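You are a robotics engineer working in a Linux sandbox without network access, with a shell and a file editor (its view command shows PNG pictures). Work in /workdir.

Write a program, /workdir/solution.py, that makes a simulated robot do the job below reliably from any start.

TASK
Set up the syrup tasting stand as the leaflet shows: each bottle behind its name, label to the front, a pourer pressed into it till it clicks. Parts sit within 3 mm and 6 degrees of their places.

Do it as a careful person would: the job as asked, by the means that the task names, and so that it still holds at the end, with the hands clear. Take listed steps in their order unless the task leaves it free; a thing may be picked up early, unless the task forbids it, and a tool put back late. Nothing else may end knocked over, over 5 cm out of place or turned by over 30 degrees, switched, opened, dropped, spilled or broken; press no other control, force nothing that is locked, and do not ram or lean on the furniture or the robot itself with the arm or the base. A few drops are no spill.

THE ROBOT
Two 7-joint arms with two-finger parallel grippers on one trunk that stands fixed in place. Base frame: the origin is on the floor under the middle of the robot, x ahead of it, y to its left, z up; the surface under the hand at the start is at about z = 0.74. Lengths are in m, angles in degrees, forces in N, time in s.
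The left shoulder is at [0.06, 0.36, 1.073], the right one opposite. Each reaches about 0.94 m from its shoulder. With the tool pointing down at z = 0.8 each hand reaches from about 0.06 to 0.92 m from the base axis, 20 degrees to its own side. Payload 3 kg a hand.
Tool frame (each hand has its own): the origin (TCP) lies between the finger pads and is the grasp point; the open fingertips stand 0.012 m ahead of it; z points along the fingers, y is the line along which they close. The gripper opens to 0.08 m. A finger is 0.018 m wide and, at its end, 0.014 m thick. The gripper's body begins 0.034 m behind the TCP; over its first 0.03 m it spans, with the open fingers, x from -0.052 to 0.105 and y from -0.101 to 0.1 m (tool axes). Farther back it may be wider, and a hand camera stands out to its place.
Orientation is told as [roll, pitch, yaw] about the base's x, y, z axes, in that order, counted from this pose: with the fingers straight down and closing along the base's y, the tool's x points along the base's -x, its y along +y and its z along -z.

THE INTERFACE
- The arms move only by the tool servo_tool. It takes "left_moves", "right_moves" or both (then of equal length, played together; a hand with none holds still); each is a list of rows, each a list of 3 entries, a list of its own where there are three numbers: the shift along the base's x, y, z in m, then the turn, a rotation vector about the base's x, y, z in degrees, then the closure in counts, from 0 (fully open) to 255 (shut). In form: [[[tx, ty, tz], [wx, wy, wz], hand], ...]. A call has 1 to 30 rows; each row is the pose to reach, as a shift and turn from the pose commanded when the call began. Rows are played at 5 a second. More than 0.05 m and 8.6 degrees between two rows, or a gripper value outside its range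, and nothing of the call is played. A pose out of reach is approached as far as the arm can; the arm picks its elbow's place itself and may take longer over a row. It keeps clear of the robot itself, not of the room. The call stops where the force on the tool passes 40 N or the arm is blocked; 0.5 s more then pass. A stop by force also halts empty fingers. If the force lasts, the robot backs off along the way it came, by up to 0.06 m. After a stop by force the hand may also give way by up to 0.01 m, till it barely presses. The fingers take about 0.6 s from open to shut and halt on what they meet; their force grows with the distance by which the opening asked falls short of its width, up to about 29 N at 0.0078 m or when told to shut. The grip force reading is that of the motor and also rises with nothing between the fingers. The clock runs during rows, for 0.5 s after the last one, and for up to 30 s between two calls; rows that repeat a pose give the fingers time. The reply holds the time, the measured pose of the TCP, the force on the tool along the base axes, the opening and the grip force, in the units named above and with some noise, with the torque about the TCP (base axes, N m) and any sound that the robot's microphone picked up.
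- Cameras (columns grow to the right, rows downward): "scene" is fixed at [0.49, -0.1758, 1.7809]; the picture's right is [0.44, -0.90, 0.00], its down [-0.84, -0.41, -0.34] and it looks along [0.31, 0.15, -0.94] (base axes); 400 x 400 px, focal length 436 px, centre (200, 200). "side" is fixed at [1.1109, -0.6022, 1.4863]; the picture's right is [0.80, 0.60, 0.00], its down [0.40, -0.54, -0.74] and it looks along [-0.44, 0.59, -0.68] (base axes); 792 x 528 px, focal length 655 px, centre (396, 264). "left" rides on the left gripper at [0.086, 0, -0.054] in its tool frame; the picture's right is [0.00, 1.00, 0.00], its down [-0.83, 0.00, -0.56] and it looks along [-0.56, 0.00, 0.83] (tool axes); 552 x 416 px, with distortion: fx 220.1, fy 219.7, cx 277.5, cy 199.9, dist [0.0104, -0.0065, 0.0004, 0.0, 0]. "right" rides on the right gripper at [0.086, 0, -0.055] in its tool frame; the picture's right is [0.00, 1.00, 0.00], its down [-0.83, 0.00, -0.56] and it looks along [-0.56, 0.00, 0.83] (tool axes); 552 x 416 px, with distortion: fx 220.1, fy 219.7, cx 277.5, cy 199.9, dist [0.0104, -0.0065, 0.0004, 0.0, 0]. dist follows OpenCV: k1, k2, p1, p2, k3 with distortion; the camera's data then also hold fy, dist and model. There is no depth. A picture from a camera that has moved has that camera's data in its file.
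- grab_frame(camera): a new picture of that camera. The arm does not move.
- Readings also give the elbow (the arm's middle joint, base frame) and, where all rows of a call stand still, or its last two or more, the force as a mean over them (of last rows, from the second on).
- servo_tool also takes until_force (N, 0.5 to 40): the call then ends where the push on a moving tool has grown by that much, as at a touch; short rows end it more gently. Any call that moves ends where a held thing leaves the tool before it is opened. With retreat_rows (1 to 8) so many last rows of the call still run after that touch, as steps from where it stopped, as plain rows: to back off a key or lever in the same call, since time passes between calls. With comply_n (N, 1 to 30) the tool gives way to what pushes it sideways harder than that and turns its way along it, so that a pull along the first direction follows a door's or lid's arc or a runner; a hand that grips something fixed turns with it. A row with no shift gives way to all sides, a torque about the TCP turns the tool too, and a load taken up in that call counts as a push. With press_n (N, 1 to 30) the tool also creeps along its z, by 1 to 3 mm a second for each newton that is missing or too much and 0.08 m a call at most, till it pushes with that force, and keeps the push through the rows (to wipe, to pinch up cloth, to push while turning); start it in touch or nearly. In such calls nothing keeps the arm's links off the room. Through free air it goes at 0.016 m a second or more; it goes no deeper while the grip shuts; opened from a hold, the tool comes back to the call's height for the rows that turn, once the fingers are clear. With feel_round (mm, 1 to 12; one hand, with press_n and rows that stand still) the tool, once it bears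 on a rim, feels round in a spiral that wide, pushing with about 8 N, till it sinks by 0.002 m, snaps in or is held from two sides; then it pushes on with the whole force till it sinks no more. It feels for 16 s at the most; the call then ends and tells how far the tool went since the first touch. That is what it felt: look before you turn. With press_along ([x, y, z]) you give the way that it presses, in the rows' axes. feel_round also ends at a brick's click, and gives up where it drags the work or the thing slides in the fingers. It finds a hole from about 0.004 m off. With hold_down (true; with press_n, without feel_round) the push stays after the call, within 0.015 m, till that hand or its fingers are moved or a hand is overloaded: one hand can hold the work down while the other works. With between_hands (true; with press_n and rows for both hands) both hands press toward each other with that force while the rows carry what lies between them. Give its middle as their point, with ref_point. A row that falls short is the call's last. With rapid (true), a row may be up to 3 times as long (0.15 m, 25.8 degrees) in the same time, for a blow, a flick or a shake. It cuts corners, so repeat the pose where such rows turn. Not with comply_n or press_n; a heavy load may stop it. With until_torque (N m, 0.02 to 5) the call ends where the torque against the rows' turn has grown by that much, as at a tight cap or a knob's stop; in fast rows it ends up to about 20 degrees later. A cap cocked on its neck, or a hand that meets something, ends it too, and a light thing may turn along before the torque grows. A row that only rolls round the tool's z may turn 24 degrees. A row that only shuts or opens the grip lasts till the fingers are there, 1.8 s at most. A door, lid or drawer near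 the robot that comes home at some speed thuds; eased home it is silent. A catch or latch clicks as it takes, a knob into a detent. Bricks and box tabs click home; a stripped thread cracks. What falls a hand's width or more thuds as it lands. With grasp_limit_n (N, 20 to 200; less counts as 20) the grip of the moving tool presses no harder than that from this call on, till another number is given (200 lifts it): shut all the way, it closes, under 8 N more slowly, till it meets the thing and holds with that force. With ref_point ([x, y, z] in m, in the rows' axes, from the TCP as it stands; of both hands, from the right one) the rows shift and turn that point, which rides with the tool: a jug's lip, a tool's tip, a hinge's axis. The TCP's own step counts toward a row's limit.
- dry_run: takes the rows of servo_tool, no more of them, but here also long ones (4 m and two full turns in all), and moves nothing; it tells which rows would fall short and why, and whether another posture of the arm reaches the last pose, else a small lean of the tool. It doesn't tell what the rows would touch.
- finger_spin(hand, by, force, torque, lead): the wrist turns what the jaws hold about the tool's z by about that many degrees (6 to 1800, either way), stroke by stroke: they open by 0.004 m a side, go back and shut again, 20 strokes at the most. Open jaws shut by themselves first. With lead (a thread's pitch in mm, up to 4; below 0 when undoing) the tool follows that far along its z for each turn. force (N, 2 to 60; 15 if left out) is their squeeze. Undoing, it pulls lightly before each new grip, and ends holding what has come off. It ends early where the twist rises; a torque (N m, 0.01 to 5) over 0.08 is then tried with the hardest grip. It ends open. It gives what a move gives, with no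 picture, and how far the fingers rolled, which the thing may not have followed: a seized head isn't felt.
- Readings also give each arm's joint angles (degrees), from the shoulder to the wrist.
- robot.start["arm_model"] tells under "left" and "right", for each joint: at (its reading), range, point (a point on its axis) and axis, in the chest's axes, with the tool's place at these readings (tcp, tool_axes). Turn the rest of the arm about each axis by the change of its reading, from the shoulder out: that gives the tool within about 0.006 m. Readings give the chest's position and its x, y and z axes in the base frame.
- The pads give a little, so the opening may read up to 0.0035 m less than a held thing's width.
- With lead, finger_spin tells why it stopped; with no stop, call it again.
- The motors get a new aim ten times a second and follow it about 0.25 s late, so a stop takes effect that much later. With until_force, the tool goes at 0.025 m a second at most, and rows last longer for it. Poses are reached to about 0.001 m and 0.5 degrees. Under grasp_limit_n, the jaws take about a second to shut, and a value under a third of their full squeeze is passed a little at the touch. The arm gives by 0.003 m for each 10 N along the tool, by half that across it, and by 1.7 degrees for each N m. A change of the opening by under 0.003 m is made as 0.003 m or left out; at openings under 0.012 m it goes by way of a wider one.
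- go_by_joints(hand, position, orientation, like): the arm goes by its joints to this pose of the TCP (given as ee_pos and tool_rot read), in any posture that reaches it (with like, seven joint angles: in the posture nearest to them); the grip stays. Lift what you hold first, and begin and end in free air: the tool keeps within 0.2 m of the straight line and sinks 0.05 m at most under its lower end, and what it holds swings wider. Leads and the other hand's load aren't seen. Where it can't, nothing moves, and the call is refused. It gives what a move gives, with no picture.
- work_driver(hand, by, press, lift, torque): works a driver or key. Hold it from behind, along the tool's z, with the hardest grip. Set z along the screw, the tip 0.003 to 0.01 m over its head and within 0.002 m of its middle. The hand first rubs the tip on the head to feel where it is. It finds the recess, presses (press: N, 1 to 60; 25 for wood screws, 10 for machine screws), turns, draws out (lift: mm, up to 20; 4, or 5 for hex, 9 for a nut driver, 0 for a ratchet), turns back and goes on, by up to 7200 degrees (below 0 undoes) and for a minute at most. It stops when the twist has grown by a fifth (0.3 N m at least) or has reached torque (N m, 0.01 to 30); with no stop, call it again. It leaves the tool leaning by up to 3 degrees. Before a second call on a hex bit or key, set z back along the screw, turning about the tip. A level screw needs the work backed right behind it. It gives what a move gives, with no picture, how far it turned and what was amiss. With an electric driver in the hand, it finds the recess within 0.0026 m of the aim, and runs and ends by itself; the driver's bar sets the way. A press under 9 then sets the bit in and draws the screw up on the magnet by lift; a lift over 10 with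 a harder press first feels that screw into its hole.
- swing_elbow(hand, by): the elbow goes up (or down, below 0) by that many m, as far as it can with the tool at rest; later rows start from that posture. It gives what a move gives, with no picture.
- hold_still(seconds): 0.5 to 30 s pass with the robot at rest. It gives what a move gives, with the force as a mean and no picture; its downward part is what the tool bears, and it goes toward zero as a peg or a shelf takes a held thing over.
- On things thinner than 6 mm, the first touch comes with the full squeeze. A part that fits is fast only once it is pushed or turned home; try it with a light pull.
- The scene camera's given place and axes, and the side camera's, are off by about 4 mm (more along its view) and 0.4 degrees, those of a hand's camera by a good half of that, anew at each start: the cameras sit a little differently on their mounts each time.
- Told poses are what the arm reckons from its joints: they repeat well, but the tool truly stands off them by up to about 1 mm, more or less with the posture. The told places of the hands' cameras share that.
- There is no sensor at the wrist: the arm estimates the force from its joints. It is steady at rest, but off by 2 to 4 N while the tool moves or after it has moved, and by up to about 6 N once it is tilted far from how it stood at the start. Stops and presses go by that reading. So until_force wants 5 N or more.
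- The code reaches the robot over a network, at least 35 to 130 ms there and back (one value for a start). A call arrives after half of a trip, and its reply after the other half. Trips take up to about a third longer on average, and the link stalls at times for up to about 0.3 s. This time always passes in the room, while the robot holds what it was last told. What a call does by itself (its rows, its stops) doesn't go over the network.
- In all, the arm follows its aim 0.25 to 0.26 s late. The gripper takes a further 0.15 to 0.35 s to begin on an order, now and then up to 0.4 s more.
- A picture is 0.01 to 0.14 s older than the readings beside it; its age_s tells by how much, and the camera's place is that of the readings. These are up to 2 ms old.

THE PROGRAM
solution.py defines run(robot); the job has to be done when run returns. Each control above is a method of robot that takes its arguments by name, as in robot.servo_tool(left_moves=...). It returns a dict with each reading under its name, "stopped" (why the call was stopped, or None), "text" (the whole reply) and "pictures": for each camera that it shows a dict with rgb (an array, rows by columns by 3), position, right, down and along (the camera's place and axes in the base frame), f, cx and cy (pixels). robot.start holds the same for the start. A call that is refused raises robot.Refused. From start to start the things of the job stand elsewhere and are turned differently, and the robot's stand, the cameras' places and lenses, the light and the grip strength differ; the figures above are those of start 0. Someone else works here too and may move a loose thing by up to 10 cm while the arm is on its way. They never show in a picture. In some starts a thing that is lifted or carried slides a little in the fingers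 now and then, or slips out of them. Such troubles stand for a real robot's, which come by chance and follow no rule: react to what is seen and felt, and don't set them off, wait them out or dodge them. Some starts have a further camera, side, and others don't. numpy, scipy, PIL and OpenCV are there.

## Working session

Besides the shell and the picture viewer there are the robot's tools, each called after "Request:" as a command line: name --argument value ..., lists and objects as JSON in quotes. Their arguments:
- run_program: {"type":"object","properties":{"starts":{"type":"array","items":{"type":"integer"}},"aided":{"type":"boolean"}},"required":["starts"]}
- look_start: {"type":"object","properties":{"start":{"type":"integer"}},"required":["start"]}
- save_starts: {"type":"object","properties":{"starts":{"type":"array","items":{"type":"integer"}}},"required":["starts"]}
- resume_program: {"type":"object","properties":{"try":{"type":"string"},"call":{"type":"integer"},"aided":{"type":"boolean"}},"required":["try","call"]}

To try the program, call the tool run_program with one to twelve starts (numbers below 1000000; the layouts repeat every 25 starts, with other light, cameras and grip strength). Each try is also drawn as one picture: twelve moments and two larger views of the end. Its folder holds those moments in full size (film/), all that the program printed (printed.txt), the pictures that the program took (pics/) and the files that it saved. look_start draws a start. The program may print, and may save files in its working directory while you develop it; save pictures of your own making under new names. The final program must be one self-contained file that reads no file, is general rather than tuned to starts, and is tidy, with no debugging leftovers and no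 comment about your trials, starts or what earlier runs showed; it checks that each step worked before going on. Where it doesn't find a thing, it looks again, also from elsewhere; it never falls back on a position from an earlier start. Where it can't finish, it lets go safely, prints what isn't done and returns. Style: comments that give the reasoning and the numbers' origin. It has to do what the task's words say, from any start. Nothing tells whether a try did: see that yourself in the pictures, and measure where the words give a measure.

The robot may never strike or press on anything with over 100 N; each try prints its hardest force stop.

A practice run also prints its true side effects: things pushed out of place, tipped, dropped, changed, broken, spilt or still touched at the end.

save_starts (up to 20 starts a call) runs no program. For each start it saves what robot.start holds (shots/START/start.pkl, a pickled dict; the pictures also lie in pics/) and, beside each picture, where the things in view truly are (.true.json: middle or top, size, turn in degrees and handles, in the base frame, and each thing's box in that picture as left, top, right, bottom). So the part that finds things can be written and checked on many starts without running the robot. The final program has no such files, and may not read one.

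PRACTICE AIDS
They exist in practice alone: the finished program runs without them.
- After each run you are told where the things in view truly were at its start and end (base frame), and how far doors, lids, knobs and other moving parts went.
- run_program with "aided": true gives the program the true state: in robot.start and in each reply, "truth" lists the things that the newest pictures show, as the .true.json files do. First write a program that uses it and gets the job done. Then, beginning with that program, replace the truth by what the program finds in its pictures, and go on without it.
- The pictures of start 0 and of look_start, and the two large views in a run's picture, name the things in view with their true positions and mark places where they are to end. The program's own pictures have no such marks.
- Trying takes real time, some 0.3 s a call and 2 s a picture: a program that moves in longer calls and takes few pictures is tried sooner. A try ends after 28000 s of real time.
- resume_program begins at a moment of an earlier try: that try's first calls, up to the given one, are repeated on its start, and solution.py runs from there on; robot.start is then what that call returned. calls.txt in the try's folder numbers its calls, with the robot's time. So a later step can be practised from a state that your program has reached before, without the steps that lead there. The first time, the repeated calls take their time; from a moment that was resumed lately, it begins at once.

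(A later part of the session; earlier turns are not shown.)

```bash
cd /workdir; cat dev/tail.py dev/lg.py dev/rv.py dev/ed.py dev/build.py; cat dev/plansim.py; cat dev/kin.py
```

```text
# ======== development logging (not part of the final program)
import pickle as _pk, time as _time, traceback as _tb, functools as _ft
np.set_printoptions(precision=1, suppress=True, linewidth=220)
_LOG = open('log.txt', 'w'); _S = dict(n=0, depth=0, clock=0, truth={}, calls=0, job=None)
def L(*a): print(f"[{_S['calls']:4d} {_S['clock']:6.1f}]", '  ' * _S['depth'], *a, file=_LOG, flush=True)
def _p(pose): return f'({pose[0,3]:.1f},{pose[1,3]:.1f},{pose[2,3]:.1f} y{yaw_of(pose):.1f} l{lean_of(pose):.1f})'
def _t(pose): return _p(pose @ TOOL_DOWN)
def _name(a):
    if isinstance(a, Part): return a.name
    if isinstance(a, Seat): return a.name
    if isinstance(a, Grasp): return f'G{_t(a.hold)}w{a.width}'
    if isinstance(a, Move): return f'{a.hand.name} {a.part.name} {_name(a.grasp)} turn {a.turn} cost {a.cost:.1f}'
    if isinstance(a, np.ndarray) and a.shape == (4, 4): return _t(a) if a[2, 2] < 0 else _p(a)
    if isinstance(a, (bool, int, float, str, np.floating, np.bool_)) or a is None: return str(a)
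    return '.'
def _wrap(cls, name):
    if not hasattr(cls, name): return
    f = getattr(cls, name)
    def g(self, *a, **k):
        L(name, *map(_name, a)); _S['depth'] += 1; t = _time.process_time()
        try:
            r = f(self, *a, **k)
            if r is not None and _name(r) != '.' or _time.process_time() - t > 3: L('=', _name(r), f'{_time.process_time()-t:.1f}s')
            return r
        except Setback as e:
            L('!', e); raise
        finally: _S['depth'] -= 1
    setattr(cls, name, g)
for _n in [n for n in vars(Job) if not n.startswith('_') and n not in ('calibrate', 'travel', 'work')]: _wrap(Job, _n)
for _n in ('find', 'read_label'): _wrap(Scene, _n)
for _n in ('base_way', 'set_aside'): _wrap(Planner, _n)
_KEY = {'base': 'stand base', 'drip grid': 'drip grid', 'pourer': 'syrup pourer', 'post': 'sign post', 'sign': 'tasting sign'}
def _true(part):
    key = _KEY.get(part.name, part.name.split()[0] + ' taster' if 'bottle' in part.name else part.name)
    T = [t for t in _S['truth'] if key in t['name']]
    if not T: return ''
    c = part.shape.boxes.corners().reshape(-1, 3); mid = apply(part.pose, [0, 0, (c[:, 2].max() + c[:, 2].min()) / 2])
    t = min(T, key=lambda t: norm(1000 * np.array(t['centre']) - mid))
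    return f"{mid - 1000 * np.array(t['centre'])} {wrap(yaw_of(part.pose) - t['yaw']):.1f} t{t.get('tilt', 0)}"
def _draw(v, parts):
    im = cv2.resize(np.clip(v.rgb[..., ::-1] * 200, 0, 255).astype(np.uint8), None, fx=2, fy=2, interpolation=cv2.INTER_CUBIC)
    parts = [p for p in parts if p.known]
    for p in parts:
        pts, g, off, cl = v.edges(p, together(o.boxes.grown(1) for o in parts if o is not p), 2)
        for uv, o, c in zip(v.pixels(pts), off, cl):
            col = (0, 255, 0) if abs(o) < 1 and c > .3 else (0, 0, 255) if c > .3 else (255, 128, 0)
            cv2.circle(im, tuple(int(round(x * 16)) for x in (uv + .5) * 2 - .5), 12, col, -1, cv2.LINE_AA, 4)
    return np.ascontiguousarray(im[::-1, ::-1])
def _state():
    job = _S['job']; P = job.scene.parts; H = P + [h.jaws for h in job.hands]
    seats = [s for st in job.planner.steps for s in st]
    return dict(parts=[(p.name, p.local, H.index(p.holder) if p.holder else None, p.lost, seats.index(p.seat) if p.seat in seats else None) for p in P],
                hands=[(h.local, h.jaws.local, h.opening, P.index(h.load) if h.load else None, h.camera.correction, h.camera.information) for h in job.hands],
                unread=[P.index(b) for b in job.scene.unread], edge=job.scene.front_edge)
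_fit = fit
def fit(views, parts, loose, *a, **k):
    before = {p: p.pose for p in loose}
    r = _fit(views, parts, loose, *a, **k)
    if parts[0].name != 'pads':
        def one(p):
            d = inverse(before[p]) @ p.pose; n, s = np.array([r[q] for q in r if q.within(p)] or [(0, 0)]).T
            q = _S['job'].hands[0].load or _S['job'].hands[1].load if p.name == 'jaws' else p
            return f'{p.name} d{d[:3,3]}{rotation_vector(d)} n{n.sum():.0f} s{n @ s / max(1, n.sum()):.2f} E{_true(q)}' if n.sum() else ''
        L(f'fit {len(views)}v #{getattr(views[-1], "n", "")}:', *[f"\n{' ' * 22}{s}" if len(loose) > 1 else s for s in map(one, loose) if s])
    return r
_look = Hand.look
def _look2(self):
    v = _look(self); v.n = _S['n'] = _S['n'] + 1
    pic = _S['last']['pictures'][self.name]
    _pk.dump(dict(pictures={self.name: pic}, truth=_S['truth'], state=_state()), open(f'v{v.n:03d}.pkl', 'wb'))
    L(f'look #{v.n} {self.name} {_t(self.pose)} open {self.opening:.1f}')
    return v
Hand.look = _look2
class _Robot:
    def __init__(self, r): self._r = r; self.start = r.start
    def __getattr__(self, n):
        f = getattr(self._r, n)
        def g(**k):
            r = f(**k); _S['calls'] += 1; _S['last'] = r; _S['clock'] = r.get('clock', _S['clock'])
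            if n == 'grab_frame': _S['truth'] = r.get('truth') or []
            elif n != 'dry_run':
                h = k.get('hand') or ('left' if 'left_moves' in k else 'right'); rows = k.get(h + '_moves', [])
                L(f"> {n[:5]} {h[0]} {len(rows)}r", {a: b for a, b in k.items() if 'moves' not in a and a != 'hand'} or '', 1000 * np.array(r[h + '_ee_pos']), np.array(r[h + '_tool_rot']),
                  'F', np.array(r[h + '_force']), f"w{1000 * r[h + '_grip_width']:.1f}", 'q', np.round(r[h + '_joint angles']).astype(int), r['stopped'] or '',
                  *[l for l in r['text'].splitlines() if l.startswith('heard')])
            return r
        return g
_init = Job.__init__
def _init2(self, robot): _init(self, robot); _S['job'] = self
Job.__init__ = _init2
_run = run
def run(robot):
    try: _run(_Robot(robot))
    except Exception: L(_tb.format_exc()); print(_tb.format_exc()[-600:])
    L('end'); _pk.dump(_state(), open('end.pkl', 'wb'))
"""lg.py LOG from to [mode]  mode: s = drop plain travel rows and far parts"""
import sys,re
f,a,b=sys.argv[1],int(sys.argv[2]),int(sys.argv[3]);pat=sys.argv[4] if len(sys.argv)>4 else None
n=0
for l in open(f if f.endswith('txt') else f'/workdir/runs/{f}/log.txt'):
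    m=re.match(r'\[ *(\d+) ',l)
    if m:n=int(m[1])
    if a<=n<=b and (not pat or re.search(pat,l)):
        l=re.sub(r'^\[ *(\d+) +[\d.]+\] *',r'\1 ',l.rstrip());l=re.sub(r' +',' ',l);l=l.replace('[ ','[').replace(' ]',']').replace('-0. ','0 ').replace('0. ','0 ').replace("{'until_force': ",'{').replace('> servo','>')
        if not (pat and 'q' in pat.split('|')): l=re.sub(r' q \[[^\]]*\]','',l)
        print(l[:260])
"""restore a logged view: job, view = restore('011_start5', 28)"""
import sys;sys.path.insert(0,'/workdir/dev')
from pt import *
import geo,types
def newjob(s=5): return Job(types.SimpleNamespace(start=geo.start(s)))
def setstate(job,st):
    P=job.scene.parts;H=P+[h.jaws for h in job.hands];seats=[s for x in job.planner.steps for s in x]
    for p,(n,l,h,lost,seat) in zip(P,st['parts']): p.local,p.holder,p.lost,p.seat=l,None if h is None else H[h],lost,None if seat is None else seats[seat]
    for h,(l,j,o,ld,c,i) in zip(job.hands,st['hands']): h.aim=h.local=l;h.jaws.local=j;h.opening=o;h.load=None if ld is None else P[ld];h.camera.correction=c;h.camera.information=i
    job.scene.unread={P[k] for k in st['unread']};job.scene.front_edge=st['edge']
def restore(run,n,job=None):
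    o=pickle.load(open(f'/workdir/runs/{run}/v{n:03d}.pkl','rb'));job=job or newjob();setstate(job,o['state'])
    name,pic=list(o['pictures'].items())[0];hand=[h for h in job.hands if h.name==name][0]
    v=View(pic,hand.camera);v.hide((finger_boxes(hand.opening)+BODY_EDGE).grown(1.5).at(hand.pose));v.truth=o['truth'];v.pic=pic;v.hand=hand
    return job,v
if __name__=='__main__':
    out,cols,scale=sys.argv[1],int(sys.argv[2]),float(sys.argv[3]);ims=[]
    for a in sys.argv[4:]:
        if not a.isdigit(): run=a;continue
        job,v=restore(run,int(a));ims.append(draw(v,job.scene.parts,2))
    sheet(ims,out,cols,scale/2)
import glob
def sub(a,b,n=1):
    hits=[f for f in sorted(glob.glob('/workdir/src/*.py')) if a in open(f).read()]
    assert len(hits)==1,(len(hits),a)
    s=open(hits[0]).read();assert n==0 or s.count(a)==n,(s.count(a),a);open(hits[0],'w').write(s.replace(a,b))
def cut(a,b,new):
    """replace from a up to (not including) b"""
    hits=[f for f in sorted(glob.glob('/workdir/src/*.py')) if a in open(f).read()]
    assert len(hits)==1,(len(hits),a)
    s=open(hits[0]).read();assert s.count(a)==1,a;i=s.index(a);j=s.index(b,i+1) if b else len(s);open(hits[0],'w').write(s[:i]+new+s[j:])
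import glob,sys
def source(): return ''.join(open(f).read() for f in sorted(glob.glob('/workdir/src/*.py')))
def build(extra=''):
    open('/workdir/dev/sol.py','w').write(source())
if __name__=='__main__':
    build()
    open('/workdir/solution.py','w').write(source().rstrip()+'\n'+''.join('\n\n'+open(f).read() for f in sys.argv[1:]))
import sys;sys.path.insert(0,'/workdir/dev')
from pt import *
import geo,types
LEAF={0:(930,274,-86),2:(945,253,-104),4:(996,406,-90),8:(915,280,-98),11:(1011,253,-102),13:(975,298,-74),1:(933,370,-84),3:(975,292,-92),6:(939,427,-100),9:(930,334,-84),12:(978,361,-80),16:(963,274,-84)}
def make(s):
    robot=types.SimpleNamespace(start=geo.start(s));job=Job(robot);S=job.scene;T=geo.truth(s)
    def of(n): return [t for t in T if n in t['name']]
    def pose(t): return standing(t['centre'][0]*1000,t['centre'][1]*1000,740,t['yaw'])
    S.base.put(pose(of('base')[0]));S.grid.put(pose(of('grid')[0]))
    for b in S.bottles:b.put(pose(of(b.name.split()[0])[0]))
    P=of('syrup');c=np.mean([t['centre'] for t in P],0);S.pourer_block.put(pose(dict(centre=c,yaw=P[0]['yaw']))@frame((0,5,0)))
    P=of('sign post');S.post_block.put(pose(dict(centre=np.mean([t['centre'] for t in P],0),yaw=P[0]['yaw'])))
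    S.rest.put(pose(of('tasting sign')[0]))
    if s in LEAF: S.leaflet.put(standing(*LEAF[s][:2],740,LEAF[s][2]))
    else: S.leaflet.put(S.rest.pose@frame((-50,85,0)))
    S.unread=set();S.front_edge=531.
    for h in job.hands:h.aim=h.local=h.park
    return job
def sim(s,job=None):
    job=job or make(s);S=job.scene;P=job.planner;log=[];t0=time.time()
    def goto(hand,goal):
        carried=hand.load.boxes.at(inverse(hand.pose)) if hand.load else Boxes()
        for m in(20.,8.):
            way=P.route(hand,hand.pose,goal,carried,S.obstacles(hand)+TABLE_TOP,m)
            if way:break
        hand.aim=hand.local=goal
        return '!!!' if not way else ('' if m==20 else '~')
    def fill(move):
        h,p,g,seat=move.hand,move.part,move.grasp,move.seat
        for o in job.hands:
            if o is not h:o.aim=o.local=o.park
        low,high=P.pick_poses(p,g);a=goto(h,high);h.load=p;p.put(high@inverse(g.hold),h.jaws)
        a+=goto(h,shifted(seat.pose(move.turn),(seat.depth+HOVER)*Z)@g.hold)
        h.load=None;p.put(seat.pose(move.turn),seat.holder,seat if seat.holder else None);h.aim=h.local=shifted(p.pose@g.hold,P.rise(p,g)*Z)
        log.append(('' if seat.holder else 'PARK-')+f'{p.name[:3]}{h.name[0].upper()}{move.cost:.1f}'+('n' if g.width==20.8 else 'c' if g.width==20.5 else '')+a)
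    def slide():
        t=time.time();r=P.base_way()
        if not r: return False
        way,blockers=r;t=time.time()-t
        for b in blockers:
            m=P.set_aside(b,S.base.shape.boxes.at(way))
            if not m: log.append('NOPARK');return False
            fill(m)
        legs=P.handles(way);old=S.base.pose;S.base.put(legs[-1][2][-1])
        log.append(f'BASE({old[0,3]:.0f},{old[1,3]:.0f},{yaw_of(old):.0f})>({S.base.pose[0,3]:.0f},{S.base.pose[1,3]:.0f},{yaw_of(S.base.pose):.0f})'+''.join(f'[{h.name[0]}{g.width:.0f}:{g.cost:.1f}]' for h,g,l in legs)+f'{t:.0f}s');return True
    due=True
    for _ in range(30):
        if not (seats:=P.open_seats()):break
        move=P.next_move(seats)
        if due and not(move and move.part is S.grid):
            due=False
            if slide():due=S.grid.seat is None;continue
        if not move or move.cost>AWKWARD: move=next((m for seat in seats if seat.parts[0] in S.loose() and (m:=P.set_aside(seat.parts[0],seat=seat))),move)
        if move: fill(move)
        elif not slide(): log.append('FAIL '+seats[0].name);break
    print(s,f'{time.time()-t0:.0f}s',' '.join(log),flush=True);return job
if __name__=='__main__':
    for s in map(int,sys.argv[1:]): sim(s)
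import numpy as np,pickle
from scipy.spatial.transform import Rotation as Rot
from scipy.optimize import least_squares
class Arm:
    def __init__(s,m,chest=(0,0,1.073)):
        s.at=np.array(m['at']);s.rng=np.array(m['range']);s.pt=np.array(m['point'])+chest;s.ax=np.array(m['axis'])
        s.ax/=np.linalg.norm(s.ax,axis=1)[:,None]
        s.tcp=np.array(m['tcp'])+chest;s.R=Rot.from_matrix(np.array(m['tool_axes']).T).as_matrix()
    def fk(s,q):
        R=np.eye(3);t=np.zeros(3);P=[];A=[]
        for i in range(7):
            P.append(R@s.pt[i]+t);A.append(R@s.ax[i])
            Ri=Rot.from_rotvec(s.ax[i]*np.radians(q[i]-s.at[i])).as_matrix()
            t=R@(s.pt[i]-Ri@s.pt[i])+t;R=R@Ri
        return R@s.tcp+t,R@s.R,np.array(P),np.array(A)
    def ik(s,p,R,q0=None):
        q0=s.at if q0 is None else q0
        def f(q):
            a,b,_,_=s.fk(q)
            return np.r_[(a-p)*1000,Rot.from_matrix(b@R.T).as_rotvec()*200,(q[2])*0.003]
        r=least_squares(f,np.clip(q0,s.rng[:,0]+1,s.rng[:,1]-1),bounds=(s.rng[:,0],s.rng[:,1]))
        return r.x,np.linalg.norm(r.fun[:6])
def arms(start):
    d=pickle.load(open(f'/workdir/shots/{start}/start.pkl','rb'))
    return {h:Arm(d['arm_model'][h]) for h in('left','right')}
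```

```bash
cd /workdir; grep -n "fill.*sign" runs/012_start5/log.txt | head -3; python3 dev/lg.py 012_start5 300 335 '>|take|fill|q' | head -40; ls runs/012_start5 | grep -v pkl; ls runs/012_start5/film
```

```text
898:[ 358  636.6]    fill left sign G(0.0,0.0,42.0 y0.0 l0.0)w3.5 turn 0 cost 3.1
916:[ 365  650.3]    fill left sign G(0.0,0.0,42.0 y0.0 l0.0)w3.5 turn 0 cost 3.0
933:[ 371  658.3]    fill left sign G(0.0,0.0,42.0 y0.0 l0.0)w3.5 turn 0 cost 3.0
300 > r 13r [659.9 -8.8 1058.4] [0.1 -0.1 -15.] F [-0.4 -0.8 -1.5] w6.1 q [20 28 13 83 -6 70 49]
301 > r 7r [668.2 80.4 915.1] [0.9 -0.3 6.4] F [-0.3 0.6 -0.4] w6.1 q [26 47 15 73 -12 61 35]
303 > r 3r [668.2 79.2 915.3] [1.1 0.2 6.3] F [-1.1 0.7 -0.3] w6.1 q [25 47 15 73 -11 62 35]
304 > r 18r {7.0} [668.9 79.2 878.8] [1.1 0.1 6.3] F [0.5 0.6 4.2] w6.1 q [26 50 14 73 -12 58 35]
305 > r 2r [669.1 79. 878.8] [1.1 0 6.3] F [0.1 1.1 5.4] w6.1 q [26 50 14 73 -12 58 35]
306 > r 2r [668.9 79.5 878.7] [1.1 -0.1 6.3] F [0.9 0.2 6.8] w6.1 q [26 50 14 73 -12 58 35]
307 > r 2r [669.2 79.4 878.7] [1.2 0 6.3] F [0 0.7 8.5] w6.1 q [26 50 14 73 -12 58 35]
308 > r 2r [669.1 79.5 878.6] [1.2 -0.2 6.3] F [0.5 0.4 9.7] w6.1 q [26 50 14 73 -12 58 35]
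309 > r 2r [669.1 79.5 878.5] [1.2 -0.2 6.3] F [0.2 0.2 11.1] w6.1 q [26 50 14 73 -12 58 35]
310 > r 2r [668.8 79.9 877.5] [1. -0.1 6.3] F [-0.6 0.1 11.1] w6.1 q [26 50 14 73 -12 58 35] heard: snap
311 > r 3r [669. 80 877.5] [1.1 -0.1 6.3] F [-1.9 -0.4 11.7] w6.1 q [26 50 14 73 -12 58 35]
312 > r 1r [668.9 79.9 877.4] [1. -0.1 6.3] F [0.3 0 -0.1] w16.0 q [26 50 14 73 -12 58 35]
313 > r 7r [668.3 78.4 924.2] [1. -0.1 6.3] F [0.1 -0.1 -1.3] w16.0 q [26 46 15 73 -11 62 35]
314 > r 19r [449.3 -519.5 1050.4] [-0.1 0 0.1] F [0 0.9 -0.5] w16.0 q [-12 -21 -10 144 -4 57 -19]
315 > l 22r [623.7 23.8 1032.9] [0.1 0.2 -161.5] F [-0.1 -0.9 0.4] w80.0 q [32 20 -2 96 0 63 -131]
316 > l 4r [643.6 -33.8 1030.9] [0 0 -179.7] F [-0.2 -1.6 -0.3] w80.0 q [34 30 0 82 0 68 -146]
317 > l 1r [643.7 -33.6 1031.] [0 0 179.8] F [0.1 -1.5 -0.5] w80.0 q [34 30 0 82 0 68 -146]
319 > l 22r [595.1 -57.2 1086.5] [0 0.1 -20.4] F [-0.5 -1.2 1.1] w80.0 q [56 25 -23 84 10 73 12]
320 > l 7r [582.5 -63.7 1100.9] [0.4 -0.1 20.2] F [0.6 -1.8 0.3] w80.0 q [61 24 -27 84 11 75 53]
321 > l 1r [582.6 -63.5 1100.8] [0.4 -0.1 20.1] F [0.6 -1.7 0.] w80.0 q [61 24 -27 84 11 75 53]
322 fill right post G(0.0,0.0,152.0 y90.0 l0.0)w17.5 turn 0 cost 0.0
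322 take right post G(0.0,0.0,152.0 y90.0 l0.0)w17.5
323 > l 18r [449.9 519.8 1049.3] [-0.2 0.5 0.2] F [-0.2 -1.6 -0.9] w80.0 q [37 -35 -54 142 -31 65 3]
324 > r 14r [820.3 -248.2 954.8] [-0.2 0.2 18.] F [0 0.5 -0.8] w80.0 q [6 49 3 62 -3 70 -8]
326 > r 3r [819.8 -249.4 954.9] [0.2 0 18.8] F [0.8 0.5 0.] w32.6 q [6 49 4 62 -3 69 -9]
327 > r 1r [819.8 -249.4 954.8] [0.2 0 18.8] F [1. 0.6 0.2] w32.6 q [6 49 4 62 -3 69 -9]
328 > r 14r {7.0} [819.8 -249.6 898.3] [0.2 0 18.8] F [1.3 0.8 1.2] w32.6 q [6 52 4 65 -3 64 -9]
329 > r 1r [819.8 -249.5 898.4] [0.2 0 18.3] F [1.2 0.7 1.1] w17.9 q [6 52 4 65 -3 64 -9]
330 > r 10r [819.6 -249.6 955.] [0.3 0 18.3] F [0.6 0.9 -1.9] w17.9 q [6 49 4 62 -3 69 -9]
331 > r 5r [743.3 -164.6 940.2] [0.4 0.2 7.4] F [0.7 -0.5 -0.9] w17.9 q [13 36 3 86 -2 58 10]
333 > r 3r [743.1 -164.3 939.8] [-0.3 -0.1 6.9] F [0.3 -0.8 -0.7] w17.9 q [14 36 3 86 -2 58 10]
334 > r 22r {7.0} [743.2 -163.9 899.4] [-0.3 -0.1 6.9] F [0.3 0.4 1.1] w17.9 q [14 39 3 87 -3 54 11] stopped in row 22 (right hand): the force on the tool changed by as much as was asked; the commanded pose now lies on the row's line, as far along as the tool 
335 > r 3r [743.2 -163.9 899.4] [-0.3 -0.1 6.9] F [0.4 0.2 0.6] w17.9 q [14 39 3 87 -3 54 11]
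calls.txt
film
film.png
log.txt
pics
printed.txt
solution.py
00_0s.png
01_26s.png
02_71s.png
03_99s.png
04_127s.png
05_180s.png
06_226s.png
07_320s.png
08_397s.png
09_495s.png
10_680s.png
11_743s.png
```

```bash
cd /workdir; python3 dev/lg.py 012_start7 28 92 '>|take|fill|insert|slide|release|!|q' | head -90
```

```text
28 > l 1r [570.4 260.2 898.4] [0 -20 -0.1] F [-0.3 -2. 0.9] w80.2 q [-1 8 9 145 -29 8 35]
29 fill left drip grid G(0.0,0.0,20.0 y0.0 l0.0)w29.4 turn 0 cost 0.0
29 take left drip grid G(0.0,0.0,20.0 y0.0 l0.0)w29.4
30 > l 7r [537.2 66.3 860.1] [0 -9.2 -0.1] F [1.7 0.3 0.8] w80.2 q [13 20 18 130 -26 25 52]
31 > l 16r [571.4 1. 789.6] [-0.2 0.2 -91.4] F [0.5 0.2 0.5] w80.2 q [3 45 34 107 -37 40 -33]
33 > l 3r [570.6 -0.3 790.5] [-0.2 0.2 -91.3] F [1.7 0.9 0.6] w42.2 q [3 44 34 107 -37 40 -33]
34 > l 1r [570.7 -0.2 790.4] [-0.2 0.2 -91.3] F [1.6 0.8 0.5] w42.2 q [3 44 34 107 -37 40 -33]
35 > l 9r {7.0} [571.2 -0.5 760.9] [-0.2 0.2 -91.3] F [1.5 -0.3 1.8] w42.2 q [4 48 32 105 -40 38 -31]
36 > l 1r [571.1 0.2 760.8] [-0.1 -0.3 -91.3] F [1.8 0 1.5] w29.6 q [3 48 32 106 -40 38 -31]
37 > l 6r [570.9 -0.2 790.5] [-0.1 -0.2 -91.3] F [1. 0.6 -0.2] w29.6 q [2 45 35 107 -38 40 -32]
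37 insert left the drip grid in its trough 0
38 > l 5r [670 -42.8 833.8] [-0.2 0 -89.8] F [-0.2 -0.6 -0.5] w29.6 q [9 55 34 78 -33 56 -40]
39 > l 3r [694.3 -38.9 808.2] [-0.1 0 -89.3] F [0.4 -1.4 -1.] w29.6 q [11 61 32 71 -34 58 -42]
41 > l 3r [694.8 -40.4 808.5] [-0.2 0 -88.2] F [0.9 -0.5 -0.6] w29.6 q [11 61 32 70 -33 58 -41]
42 > l 12r {7.0} [695.8 -39.9 785.5] [-0.1 -0.4 -88.5] F [0.7 0.3 0.8] w29.6 q [11 64 31 69 -34 56 -42] stopped in row 11 (left hand): the force on the tool changed by as much as was asked; the commanded pose now lies on the row's line, as far along as the too
43 > l 5r [694.6 -40 808.4] [-0.1 -0.4 -88.] F [0.3 0.1 -1.] w29.6 q [11 61 32 71 -33 57 -41]
44 > l 3r [694.5 -40.1 808.] [-0.1 -0.4 -87.5] F [-0.3 0 -0.9] w29.6 q [11 61 32 71 -33 57 -41]
46 > l 3r [694.3 -40.6 808.5] [0.2 0.2 -88.1] F [0.7 -0.8 -1.2] w29.6 q [11 61 31 71 -33 57 -41]
47 > l 12r {7.0} [694.5 -39.3 783.2] [0.1 0.1 -88.3] F [1.5 0.8 2.7] w29.6 q [12 63 30 70 -34 56 -41] stopped in row 12 (left hand): the force on the tool changed by as much as was asked; the commanded pose now lies on the row's line, as far along as the tool 
48 > l 6r [693.8 -40.4 808.] [0 0.5 -87.8] F [1.3 -1.9 -1.8] w29.6 q [12 61 31 70 -33 58 -41]
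49 > l 3r [693.8 -40.4 807.6] [0 0.5 -87.3] F [1. -1.8 -2.] w29.6 q [12 61 31 70 -33 58 -40]
51 > l 3r [694.5 -42.5 808.1] [-0.3 1.3 -87.6] F [0.6 -0.3 0.1] w29.6 q [13 62 31 69 -33 59 -41]
52 > l 12r {7.0} [694.3 -42.8 783.8] [-0.3 0.8 -88.] F [1.7 -2.1 1.] w29.6 q [13 64 30 68 -33 57 -41] stopped in row 12 (left hand): the force on the tool changed by as much as was asked; the commanded pose now lies on the row's line, as far along as the tool 
53 > l 6r [694.6 -42.5 807.6] [-0.5 1.3 -87.5] F [1.6 -0.9 -2.9] w29.6 q [13 62 30 68 -32 59 -41]
54 > l 3r [694.2 -39.5 807.3] [-0.1 1.7 -87.1] F [0.3 -1.3 -0.8] w29.6 q [13 61 30 69 -32 59 -40]
56 > l 3r [693.5 -39.8 807.8] [-0.2 2.2 -87.6] F [2.1 -0.9 0.6] w29.6 q [13 61 30 69 -33 60 -40]
57 > l 12r {7.0} [694.4 -39.9 780.6] [-0.2 2.2 -87.8] F [-0.5 0.1 5.1] w29.6 q [14 64 29 67 -33 58 -41]
58 > l 3r [694.6 -40.1 781.] [-0.2 2.3 -87.9] F [-0.5 1.7 0.9] w29.6 q [14 64 29 67 -33 58 -41]
58 release left drip grid G(0.0,0.0,20.0 y0.0 l0.0)w29.4
59 > l 1r [694.3 -40.7 781.4] [-0.2 2.3 -87.9] F [0.8 -1.9 1.6] w42.6 q [14 64 29 67 -33 58 -41]
60 > l 5r [694.3 -40.3 810.9] [-0.2 2.4 -87.9] F [-0.3 -1.5 -0.7] w42.6 q [13 61 30 68 -32 60 -41]
61 > l 19r [449.2 519.6 1050.9] [0.1 -0.1 -0.2] F [2. -1.9 1.2] w42.6 q [-38 -22 15 144 7 57 -28]
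62 > r 17r [757.1 -38.5 909.] [0.3 0.1 0.1] F [-0.8 1.5 2.7] w80.2 q [17 52 12 64 -10 65 29]
63 > r 1r [757.1 -38.6 909.1] [0.3 0.1 0.] F [-0.9 1.4 2.7] w80.2 q [17 52 12 64 -10 65 29]
65 > r 17r [449.8 -520 1050.2] [-0.1 0.2 0.1] F [-0.5 0.4 2.5] w80.2 q [-16 -20 -6 144 -3 57 -20]
66 > l 17r [578.8 -39.1 893.1] [-0.1 -19.9 -0.1] F [-1. 0.3 0.9] w42.6 q [4 33 37 112 -56 37 78]
67 > l 1r [578.6 -38.9 892.9] [-0.1 -19.9 -0.1] F [-1. 0.5 0.9] w80.2 q [4 33 37 112 -56 37 78]
68 slide_base
68 take right base G(28.0,6.0,28.0 y90.0 l0.0)w15
69 > l 17r [450 520.3 1050.1] [0 -0.2 -0.3] F [1.7 -1.9 1.2] w80.2 q [-40 -22 17 144 8 57 -29]
70 > r 17r [744. -64.8 799.9] [-0.3 0.2 1.4] F [-1.3 0.5 1.5] w80.2 q [17 56 8 73 -9 52 26]
72 > r 3r [745.2 -64.6 799.8] [0.3 0.1 1.8] F [-0.5 1.7 0.9] w27.0 q [17 56 9 73 -9 51 26]
73 > r 1r [745.2 -64.6 799.8] [0.3 0.1 1.8] F [-0.5 1.7 0.8] w27.0 q [17 56 9 73 -9 51 26]
74 > r 9r {7.0} [744.9 -64.9 768.5] [0.3 0.1 1.8] F [-2. 0.3 2.8] w27.0 q [17 59 8 72 -9 49 26]
75 > r 1r [744.9 -64.9 768.5] [0.2 0.1 1.7] F [-1.9 0.6 3.] w14.8 q [17 59 8 72 -9 49 26]
76 > r 3r [744.9 -64.9 768.5] [0.2 0.1 1.7] F [-1.6 0.9 0.2] w14.8 q [17 59 8 72 -9 49 26]
77 > r 10r {15} [708.1 -65.2 769.1] [-0.2 0 1.6] F [1. 0.6 0.5] w14.8 q [17 53 9 84 -11 44 29]
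79 > r 12r {15} [663.1 -66.2 769.7] [0.1 -0.1 -16.6] F [-0.2 0.6 1.1] w14.8 q [20 46 6 97 -7 37 47]
80 release right base G(28.0,6.0,28.0 y90.0 l0.0)w15
81 > r 1r [662.9 -65.8 769.4] [0.3 0.1 -17.] F [0 0.7 2.] w27.0 q [20 46 6 97 -7 37 47]
82 > r 5r [662.8 -65.6 801.7] [0.3 0.1 -17.] F [-0.1 -1. 1.1] w27.0 q [20 42 7 98 -6 40 47]
82 ! the base did not slide as it should
82 ! the base did not slide as it should
83 > r 16r [449.9 -520.1 1049.5] [0.2 0.3 -0.5] F [0.2 1.6 2.] w27.0 q [-12 -21 -10 143 -4 57 -18]
84 > l 18r [677.7 -36.7 925.3] [0 0 -0.2] F [1. -0.4 0.1] w80.2 q [8 48 35 77 -28 64 46]
85 > l 1r [677.6 -36.5 925.2] [0 0 -0.2] F [1. -0.3 0.1] w80.2 q [8 48 35 77 -28 64 46]
87 > l 22r [708.3 -1. 957.8] [0.1 -19.7 -136.9] F [2. -1.2 -0.4] w80.2 q [-7 65 61 61 -34 82 -96]
88 > l 2r [709.9 -0.2 957.9] [-0.1 -20.1 -140.] F [0.4 -2.1 0.2] w80.2 q [-6 66 61 58 -34 84 -100]
89 > l 1r [709.9 -0.1 958.] [-0.1 -20.1 -140.] F [0.4 -2.2 0.2] w80.2 q [-6 66 61 58 -34 84 -100]
90 slide_base
90 fill left lemon bottle G(0.0,0.0,69.0 y90.0 l0.0)w38.5 turn 0 cost 0.0
90 take left lemon bottle G(0.0,0.0,69.0 y90.0 l0.0)w38.5
91 > l 22r [600 148.6 878.2] [0.2 -1.4 -2.9] F [2.1 -1.1 -0.1] w80.2 q [-17 27 39 121 -28 40 37]
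92 > l 3r [592.2 159.8 872.7] [-0.1 -0.2 6.5] F [2.5 -2.7 1.6] w80.2 q [-17 26 38 123 -25 39 44]
```

```bash
cd /workdir; python3 dev/lg.py 012_start5 336 372 '>|take|fill|look|!|q' | head -50; grep -m1 "blocked" runs/012_start5/log.txt; cat runs/012_start5/printed.txt | head -30
```

```text
336 > r 1r [743.2 -163.9 899.4] [-0.3 -0.1 6.9] F [0.5 0.4 0.7] w32.0 q [14 39 3 87 -3 54 11]
337 > r 7r [742.6 -164. 956.7] [-0.3 -0.1 6.9] F [0.6 0.8 -0.8] w32.0 q [14 35 3 85 -2 60 10]
337 fill right post G(0.0,0.0,152.0 y90.0 l10.0)w17.5 turn 0 cost 0.5
337 take right post G(0.0,0.0,152.0 y90.0 l10.0)w17.5
338 > r 7r [841.9 -317. 954.8] [0.4 -9.9 18.4] F [-0.8 0.9 0.] w80.0 q [0 45 4 71 0 54 -16]
339 look #56 right (842.0,-317.2,954.9 y18.4 l10.0) open 80.0
340 > r 3r [842. -315.3 954.8] [-0.3 -10.2 18.6] F [-1.5 0.2 -0.4] w31.7 q [0 45 4 72 0 54 -16]
341 > r 1r [842. -315.2 954.8] [-0.3 -10.2 18.6] F [-1.4 0.2 -0.3] w31.7 q [0 45 4 72 0 54 -16]
342 > r 14r {7.0} [841.9 -314.9 897.3] [-0.3 -10.2 18.6] F [1.3 0.1 0.] w31.7 q [0 49 4 73 -1 48 -16]
343 > r 1r [841.9 -315. 898.2] [-0.3 -10.2 18.6] F [1. 0.7 0.7] w17.9 q [0 49 4 73 -1 48 -16]
344 > r 10r [842.3 -315.3 954.8] [-0.3 -10.2 18.6] F [0.9 0.1 -2.1] w17.9 q [0 45 4 72 0 54 -16]
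345 > r 14r [709. 114.6 940.] [0.1 -10 7.3] F [0.2 -1.3 -1.6] w17.9 q [36 52 2 61 -8 59 33]
346 look #57 right (709.0,114.4,939.9 y7.3 l10.0) open 17.9
347 > r 3r [707.6 114.4 939.9] [-0.4 -9.8 6.8] F [0.4 -0.9 -0.1] w17.9 q [36 52 2 61 -8 59 34]
348 > r 22r {7.0} [708.1 114.1 899.5] [-0.3 -9.9 6.8] F [0.8 0 6.1] w17.9 q [36 55 2 62 -8 55 34]
349 > r 3r [708. 114.6 899.5] [-0.5 -9.9 6.4] F [0.2 0 0.2] w17.9 q [36 55 2 61 -8 56 35]
350 > r 1r [708.2 114.7 899.5] [-0.5 -9.9 6.4] F [-0.1 0.1 -0.1] w32.0 q [36 55 2 61 -8 56 35]
351 > r 7r [708.3 114.3 956.5] [-0.5 -9.9 6.4] F [0.9 0.5 -1.4] w32.0 q [36 51 2 59 -8 61 34]
351 look_at . . .
352 > r 20r [450.4 -519.8 1050.2] [-0.3 -0.3 -0.1] F [1.4 1.7 -2.3] w32.0 q [0 -22 -22 144 -10 57 -14]
353 > l 17r [679.1 -33.6 1040.7] [-0.1 0.5 0.2] F [-1.7 -1.8 -0.6] w80.0 q [55 42 -35 69 23 77 22]
354 > l 1r [679.1 -33.5 1041.] [-0.1 0.5 0.2] F [-1.6 -2. -0.8] w80.0 q [55 41 -35 69 23 77 22]
355 look #58 left (678.4,-33.3,1041.3 y0.2 l0.4) open 80.0
355 look_at . . .
356 > l 7r [481.6 -33.4 1075.6] [-0.2 -20 0.] F [0.3 -1.6 -1.] w80.0 q [89 -2 -43 124 -22 45 60]
357 > l 1r [482. -33.4 1075.6] [-0.2 -20 0.] F [0.4 -1.6 -1.1] w80.0 q [89 -2 -43 124 -22 45 60]
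358 look #59 left (481.3,-33.7,1075.5 y-0.0 l20.0) open 80.0
358 fill left sign G(0.0,0.0,42.0 y0.0 l0.0)w3.5 turn 0 cost 3.1
358 take left sign G(0.0,0.0,42.0 y0.0 l0.0)w3.5
359 > l 12r [817.3 103.2 993.8] [14.9 0.1 -33.] F [0.6 -1.5 0.3] w80.0 q [36 60 -33 45 14 77 -17]
360 > l 11r [874.9 171.4 839.5] [22.2 0.1 -90.7] F [-1.3 -2.3 0.6] w80.0 q [24 63 -17 64 14 34 -82]
361 look #60 left (874.3,171.4,839.6 y-90.7 l22.3) open 80.0
362 > l 3r [872.3 168.4 840.2] [21.7 -0.3 -90.7] F [-1.4 -2.9 1.2] w63.0 q [24 62 -16 64 14 34 -82]
363 > l 1r [872.3 168.6 840.1] [21.7 -0.3 -90.6] F [-1.1 -2.8 1.3] w63.0 q [24 62 -17 64 14 34 -82]
364 > l 13r {7.0} [892.8 163.6 820.6] [23.2 -0.8 -90.6] F [-0.6 -1.1 -0.7] w63.0 q [22 70 -16 52 14 36 -80] stopped in row 11 (left hand): the arm was blocked (forearm on something outside); the commanded pose is now the measured one
365 > l 5r [870.7 170.4 837.7] [21.8 0.4 -90.7] F [0.2 -1.6 0.3] w63.0 q [24 62 -16 65 13 34 -81]
365 ! the fingers did not get hold of the sign
365 ! the fingers did not get hold of the sign
365 ! the fingers did not get hold of the sign
365 fill left sign G(0.0,0.0,42.0 y0.0 l0.0)w3.5 turn 0 cost 3.0
365 take left sign G(0.0,0.0,42.0 y0.0 l0.0)w3.5
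366 > l 3r [870.7 170.4 837.8] [21.8 0.4 -90.7] F [0.2 -1.6 0.1] w80.0 q [24 62 -16 65 13 34 -81]
367 look #61 left (870.1,170.4,837.7 y-90.7 l21.8) open 80.0
368 > l 3r [872.9 168.8 840.] [21.7 -0.1 -90.2] F [-0.6 -1.3 -0.6] w63.0 q [24 62 -16 64 13 35 -80]
369 > l 1r [872.9 168.8 840.1] [21.7 -0.1 -90.2] F [-0.6 -1.1 -0.5] w63.0 q [24 62 -16 64 13 35 -80]
370 > l 13r {7.0} [892.7 163.3 820.9] [23.1 -0.8 -90.3] F [-1.8 -1.2 -0.5] w63.0 q [22 70 -15 52 13 36 -80] stopped in row 10 (left hand): the arm was blocked (forearm on something outside); the commanded pose is now the measured one
371 > l 5r [870.7 169.9 838.8] [22.1 -0.1 -90.3] F [-0.6 -1.9 -0.4] w63.0 q [24 62 -16 65 13 33 -80]
371 ! the fingers did not get hold of the sign
371 ! the fingers did not get hold of the sign
371 ! the fingers did not get hold of the sign
[ 364  648.7]        > servo l 13r {'until_force': 7.0} [892.8 163.6 820.6] [ 23.2  -0.8 -90.6] F [-0.6 -1.1 -0.7] w63.0 q [ 22  70 -16  52  14  36 -80] stopped in row 11 (left hand): the arm was blocked (forearm on something outside); the commanded pose is now the measured one
no click
no click
no click
no click
Setback: the fingers did not get hold of the sign.
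Setback: the fingers did not get hold of the sign.
Setback: the fingers did not get hold of the sign.
Setback: the fingers did not get hold of the sign.
Setback: the fingers did not get hold of the sign.
Setback: the fingers did not get hold of the sign.
Setback: the fingers did not get hold of the sign.
Setback: the fingers did not get hold of the sign.
Setback: the fingers did not get hold of the sign.
Setback: the fingers did not get hold of the sign.
Setback: the fingers did not get hold of the sign.
Setback: the fingers did not get hold of the sign.
Not done: the sign in the posts.
```

View /workdir/runs/012_start5/film/10_680s.png

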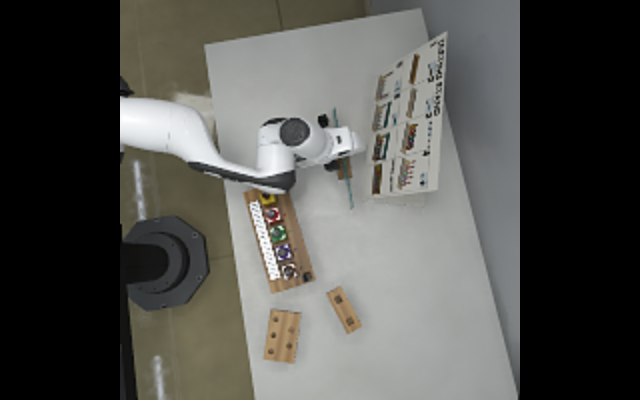

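```bash
cd /workdir; python3 -c "
import cv2,numpy as np,glob
ims=[cv2.imread(f)[:,120:520] for f in sorted(glob.glob('runs/012_start5/film/*.png'))]
ims=ims[0:1]+ims[3:10]
cv2.imwrite('v/a.png',np.vstack([np.hstack(ims[:4]),np.hstack(ims[4:8])]))"
```

```text
(no output)
```

View /workdir/v/a.png

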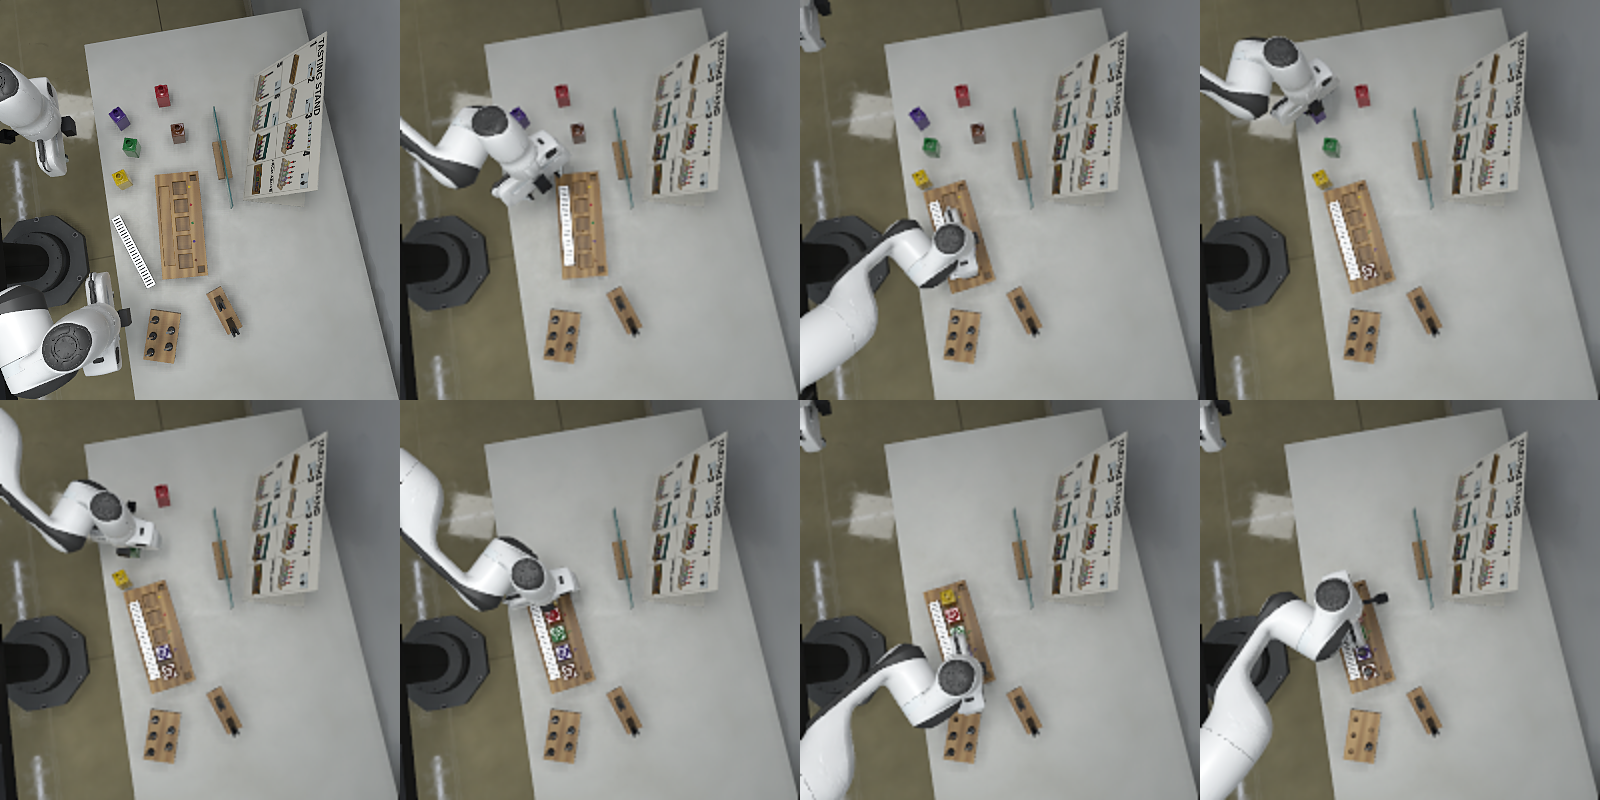

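```bash
cd /workdir; grep -n "left the tool" runs/012_start7/log.txt | cut -c1-400; python3 dev/lg.py 012_start7 120 150 '>|take|fill|look|!|fit|jaws' | head -50; tail -5 runs/012_start7/calls.txt | cut -c1-300
```

```text
569:[ 165  312.2]        > servo l 18r  [703.6  69.4 857.5] [ -0.1  -0.2 -17.1] F [ 1.4 -0.9  1.2] w21.3 q [-111  -67  115   85   63   69  -22] stopped in row 18 (left hand): the held thing left the tool; the commanded pose is now the measured one
120 > l 1r [775.5 402.7 925.9] [-0.1 -0.2 0.3] F [1.5 -1. 0.3] w80.2
121 look #33 left (775.5,403.5,925.9 y0.3 l0.3) open 80.2
121 fit 1v #33:
121 fit 3v #33: rose bottle d[3.5 -4.7 0.][0 0 -13.6] n304 s0.53 E[0.3 0.7 0.] 88.4 t0
121 look_at . . .
122 > l 22r [732. 209.1 956.8] [0.3 -19.4 -137.1] F [1.3 -1.5 -0.2] w80.2
123 > l 2r [731.4 203.8 958.4] [0 -19.9 -140.2] F [2.3 -1.3 0.9] w80.2
124 > l 1r [731.4 203.8 958.4] [0 -19.9 -140.1] F [2.4 -1.3 0.9] w80.2
125 look #34 left (731.6,204.7,958.1 y-140.1 l19.7) open 80.2
125 fit 1v #34:
125 fit 4v #34: caramel bottle d[1. -1.5 0.][0 0 -8.] n470 s0.38 E[1. 0.5 0.] 90.0 t0
125 look_at . . .
126 > l 22r [541.1 160.7 868.5] [-0.1 -0.5 -3.3] F [1.5 0 0.3] w80.2
127 > l 2r [536.7 159.9 866.5] [-0.2 0 -0.3] F [2.7 0.5 1.4] w80.2
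128 > l 1r [536.8 159.8 866.5] [-0.2 0 -0.3] F [2.8 0.4 1.4] w80.2
129 look #35 left (536.7,160.6,866.2 y-0.3 l0.1) open 80.2
129 fit 1v #35:
129 fill left lemon bottle G(0.0,0.0,69.0 y90.0 l0.0)w38.5 turn 0 cost 0.0
129 take left lemon bottle G(0.0,0.0,69.0 y90.0 l0.0)w38.5
130 > l 4r [591.5 160.2 871.7] [0.2 0.2 3.] F [1.5 0.3 -0.7] w80.2
131 look #36 left (591.1,160.4,871.9 y3.0 l0.3) open 80.2
131 fit 1v #36:
132 > l 3r [590.2 160.1 871.6] [-0.3 0.1 3.] F [2. -0.2 -0.6] w52.1
133 > l 1r [590.2 160.1 871.6] [-0.3 0.1 3.] F [1.9 -0.2 -0.6] w52.1
134 > l 15r {7.0} [590.2 160.5 809.3] [-0.3 0.1 3.] F [1.3 -2.1 1.2] w52.1
135 > l 1r [590.4 160.4 809.4] [-0.3 0 3.] F [1.2 -2.2 3.7] w38.8
136 > l 10r [590 159.6 872.2] [-0.3 0 3.] F [1.6 -1.4 -1.2] w38.4
137 > l 6r [637.5 108.8 918.8] [-0.1 -0.2 -21.] F [1.3 -0.7 -1.3] w38.4
138 > l 5r [703.8 67.1 856.4] [-0.2 -0.1 -17.3] F [0.4 -0.9 -1.4] w38.4
139 look #37 left (703.7,67.9,856.7 y-17.2 l0.2) open 38.4
139 fit 1v #37: jaws d[-0.4 0.1 -0.8][-0.1 1.1 0.2] n99 s0.68 E[-0.2 1. 1.4] -0.5 t0
139 fit 1v #37: jaws d[0.1 0.1 -0.2][-0.1 0.2 0.1] n99 s0.67 E[-0.4 1. 0.9] -0.3 t0
139 fit 1v #37:
139 look_at . . .
140 > l 6r [699.4 169.9 926.] [0.1 0.3 -0.1] F [0.6 -2.3 -2.2] w38.4
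141 look #38 left (699.4,170.5,926.1 y-0.1 l0.2) open 38.4
141 fit 1v #38:
141 look_at . . .
142 > l 22r [735.1 186.2 953.3] [-0.1 -17.2 -137.3] F [0.7 -1.1 -0.9] w38.4
143 > l 5r [740.9 189. 958.1] [0 -20.1 -159.9] F [1.4 -0.4 -0.8] w38.4
144 look #39 left (741.0,189.9,957.8 y-159.8 l19.9) open 38.4
144 fit 1v #39:
144 fit 2v #39: caramel bottle d[3. -2.8 -0.][0 0 0.6] n282 s0.24 E[0.3 0.4 -0.] 178.6 t0
145 > l 22r [479.8 485.4 1040.6] [-0.3 -2.1 -16.9] F [1.2 -1.7 0.1] w38.4
146 > l 4r [449.8 519.3 1050.2] [0 -0.2 -0.3] F [1.5 -1.8 -0.7] w38.4
147 > r 13r [660 -479.5 999.5] [0.1 0.4 74.9] F [-1.1 -0.6 1.1] w80.2
148 look #40 right (659.6,-479.9,1000.0 y74.9 l0.3) open 80.2
149 > r 13r [620.3 -299.7 1019.2] [0.1 -0.2 -0.1] F [-1.5 0 2.1] w80.2
150 look #41 right (620.1,-299.7,1019.4 y-0.1 l0.2) open 80.2
164 308.1 s servo_tool
165 312.2 s servo_tool
166 314.0 s servo_tool
167 317.1 s servo_tool
168 318.3 s servo_tool
```

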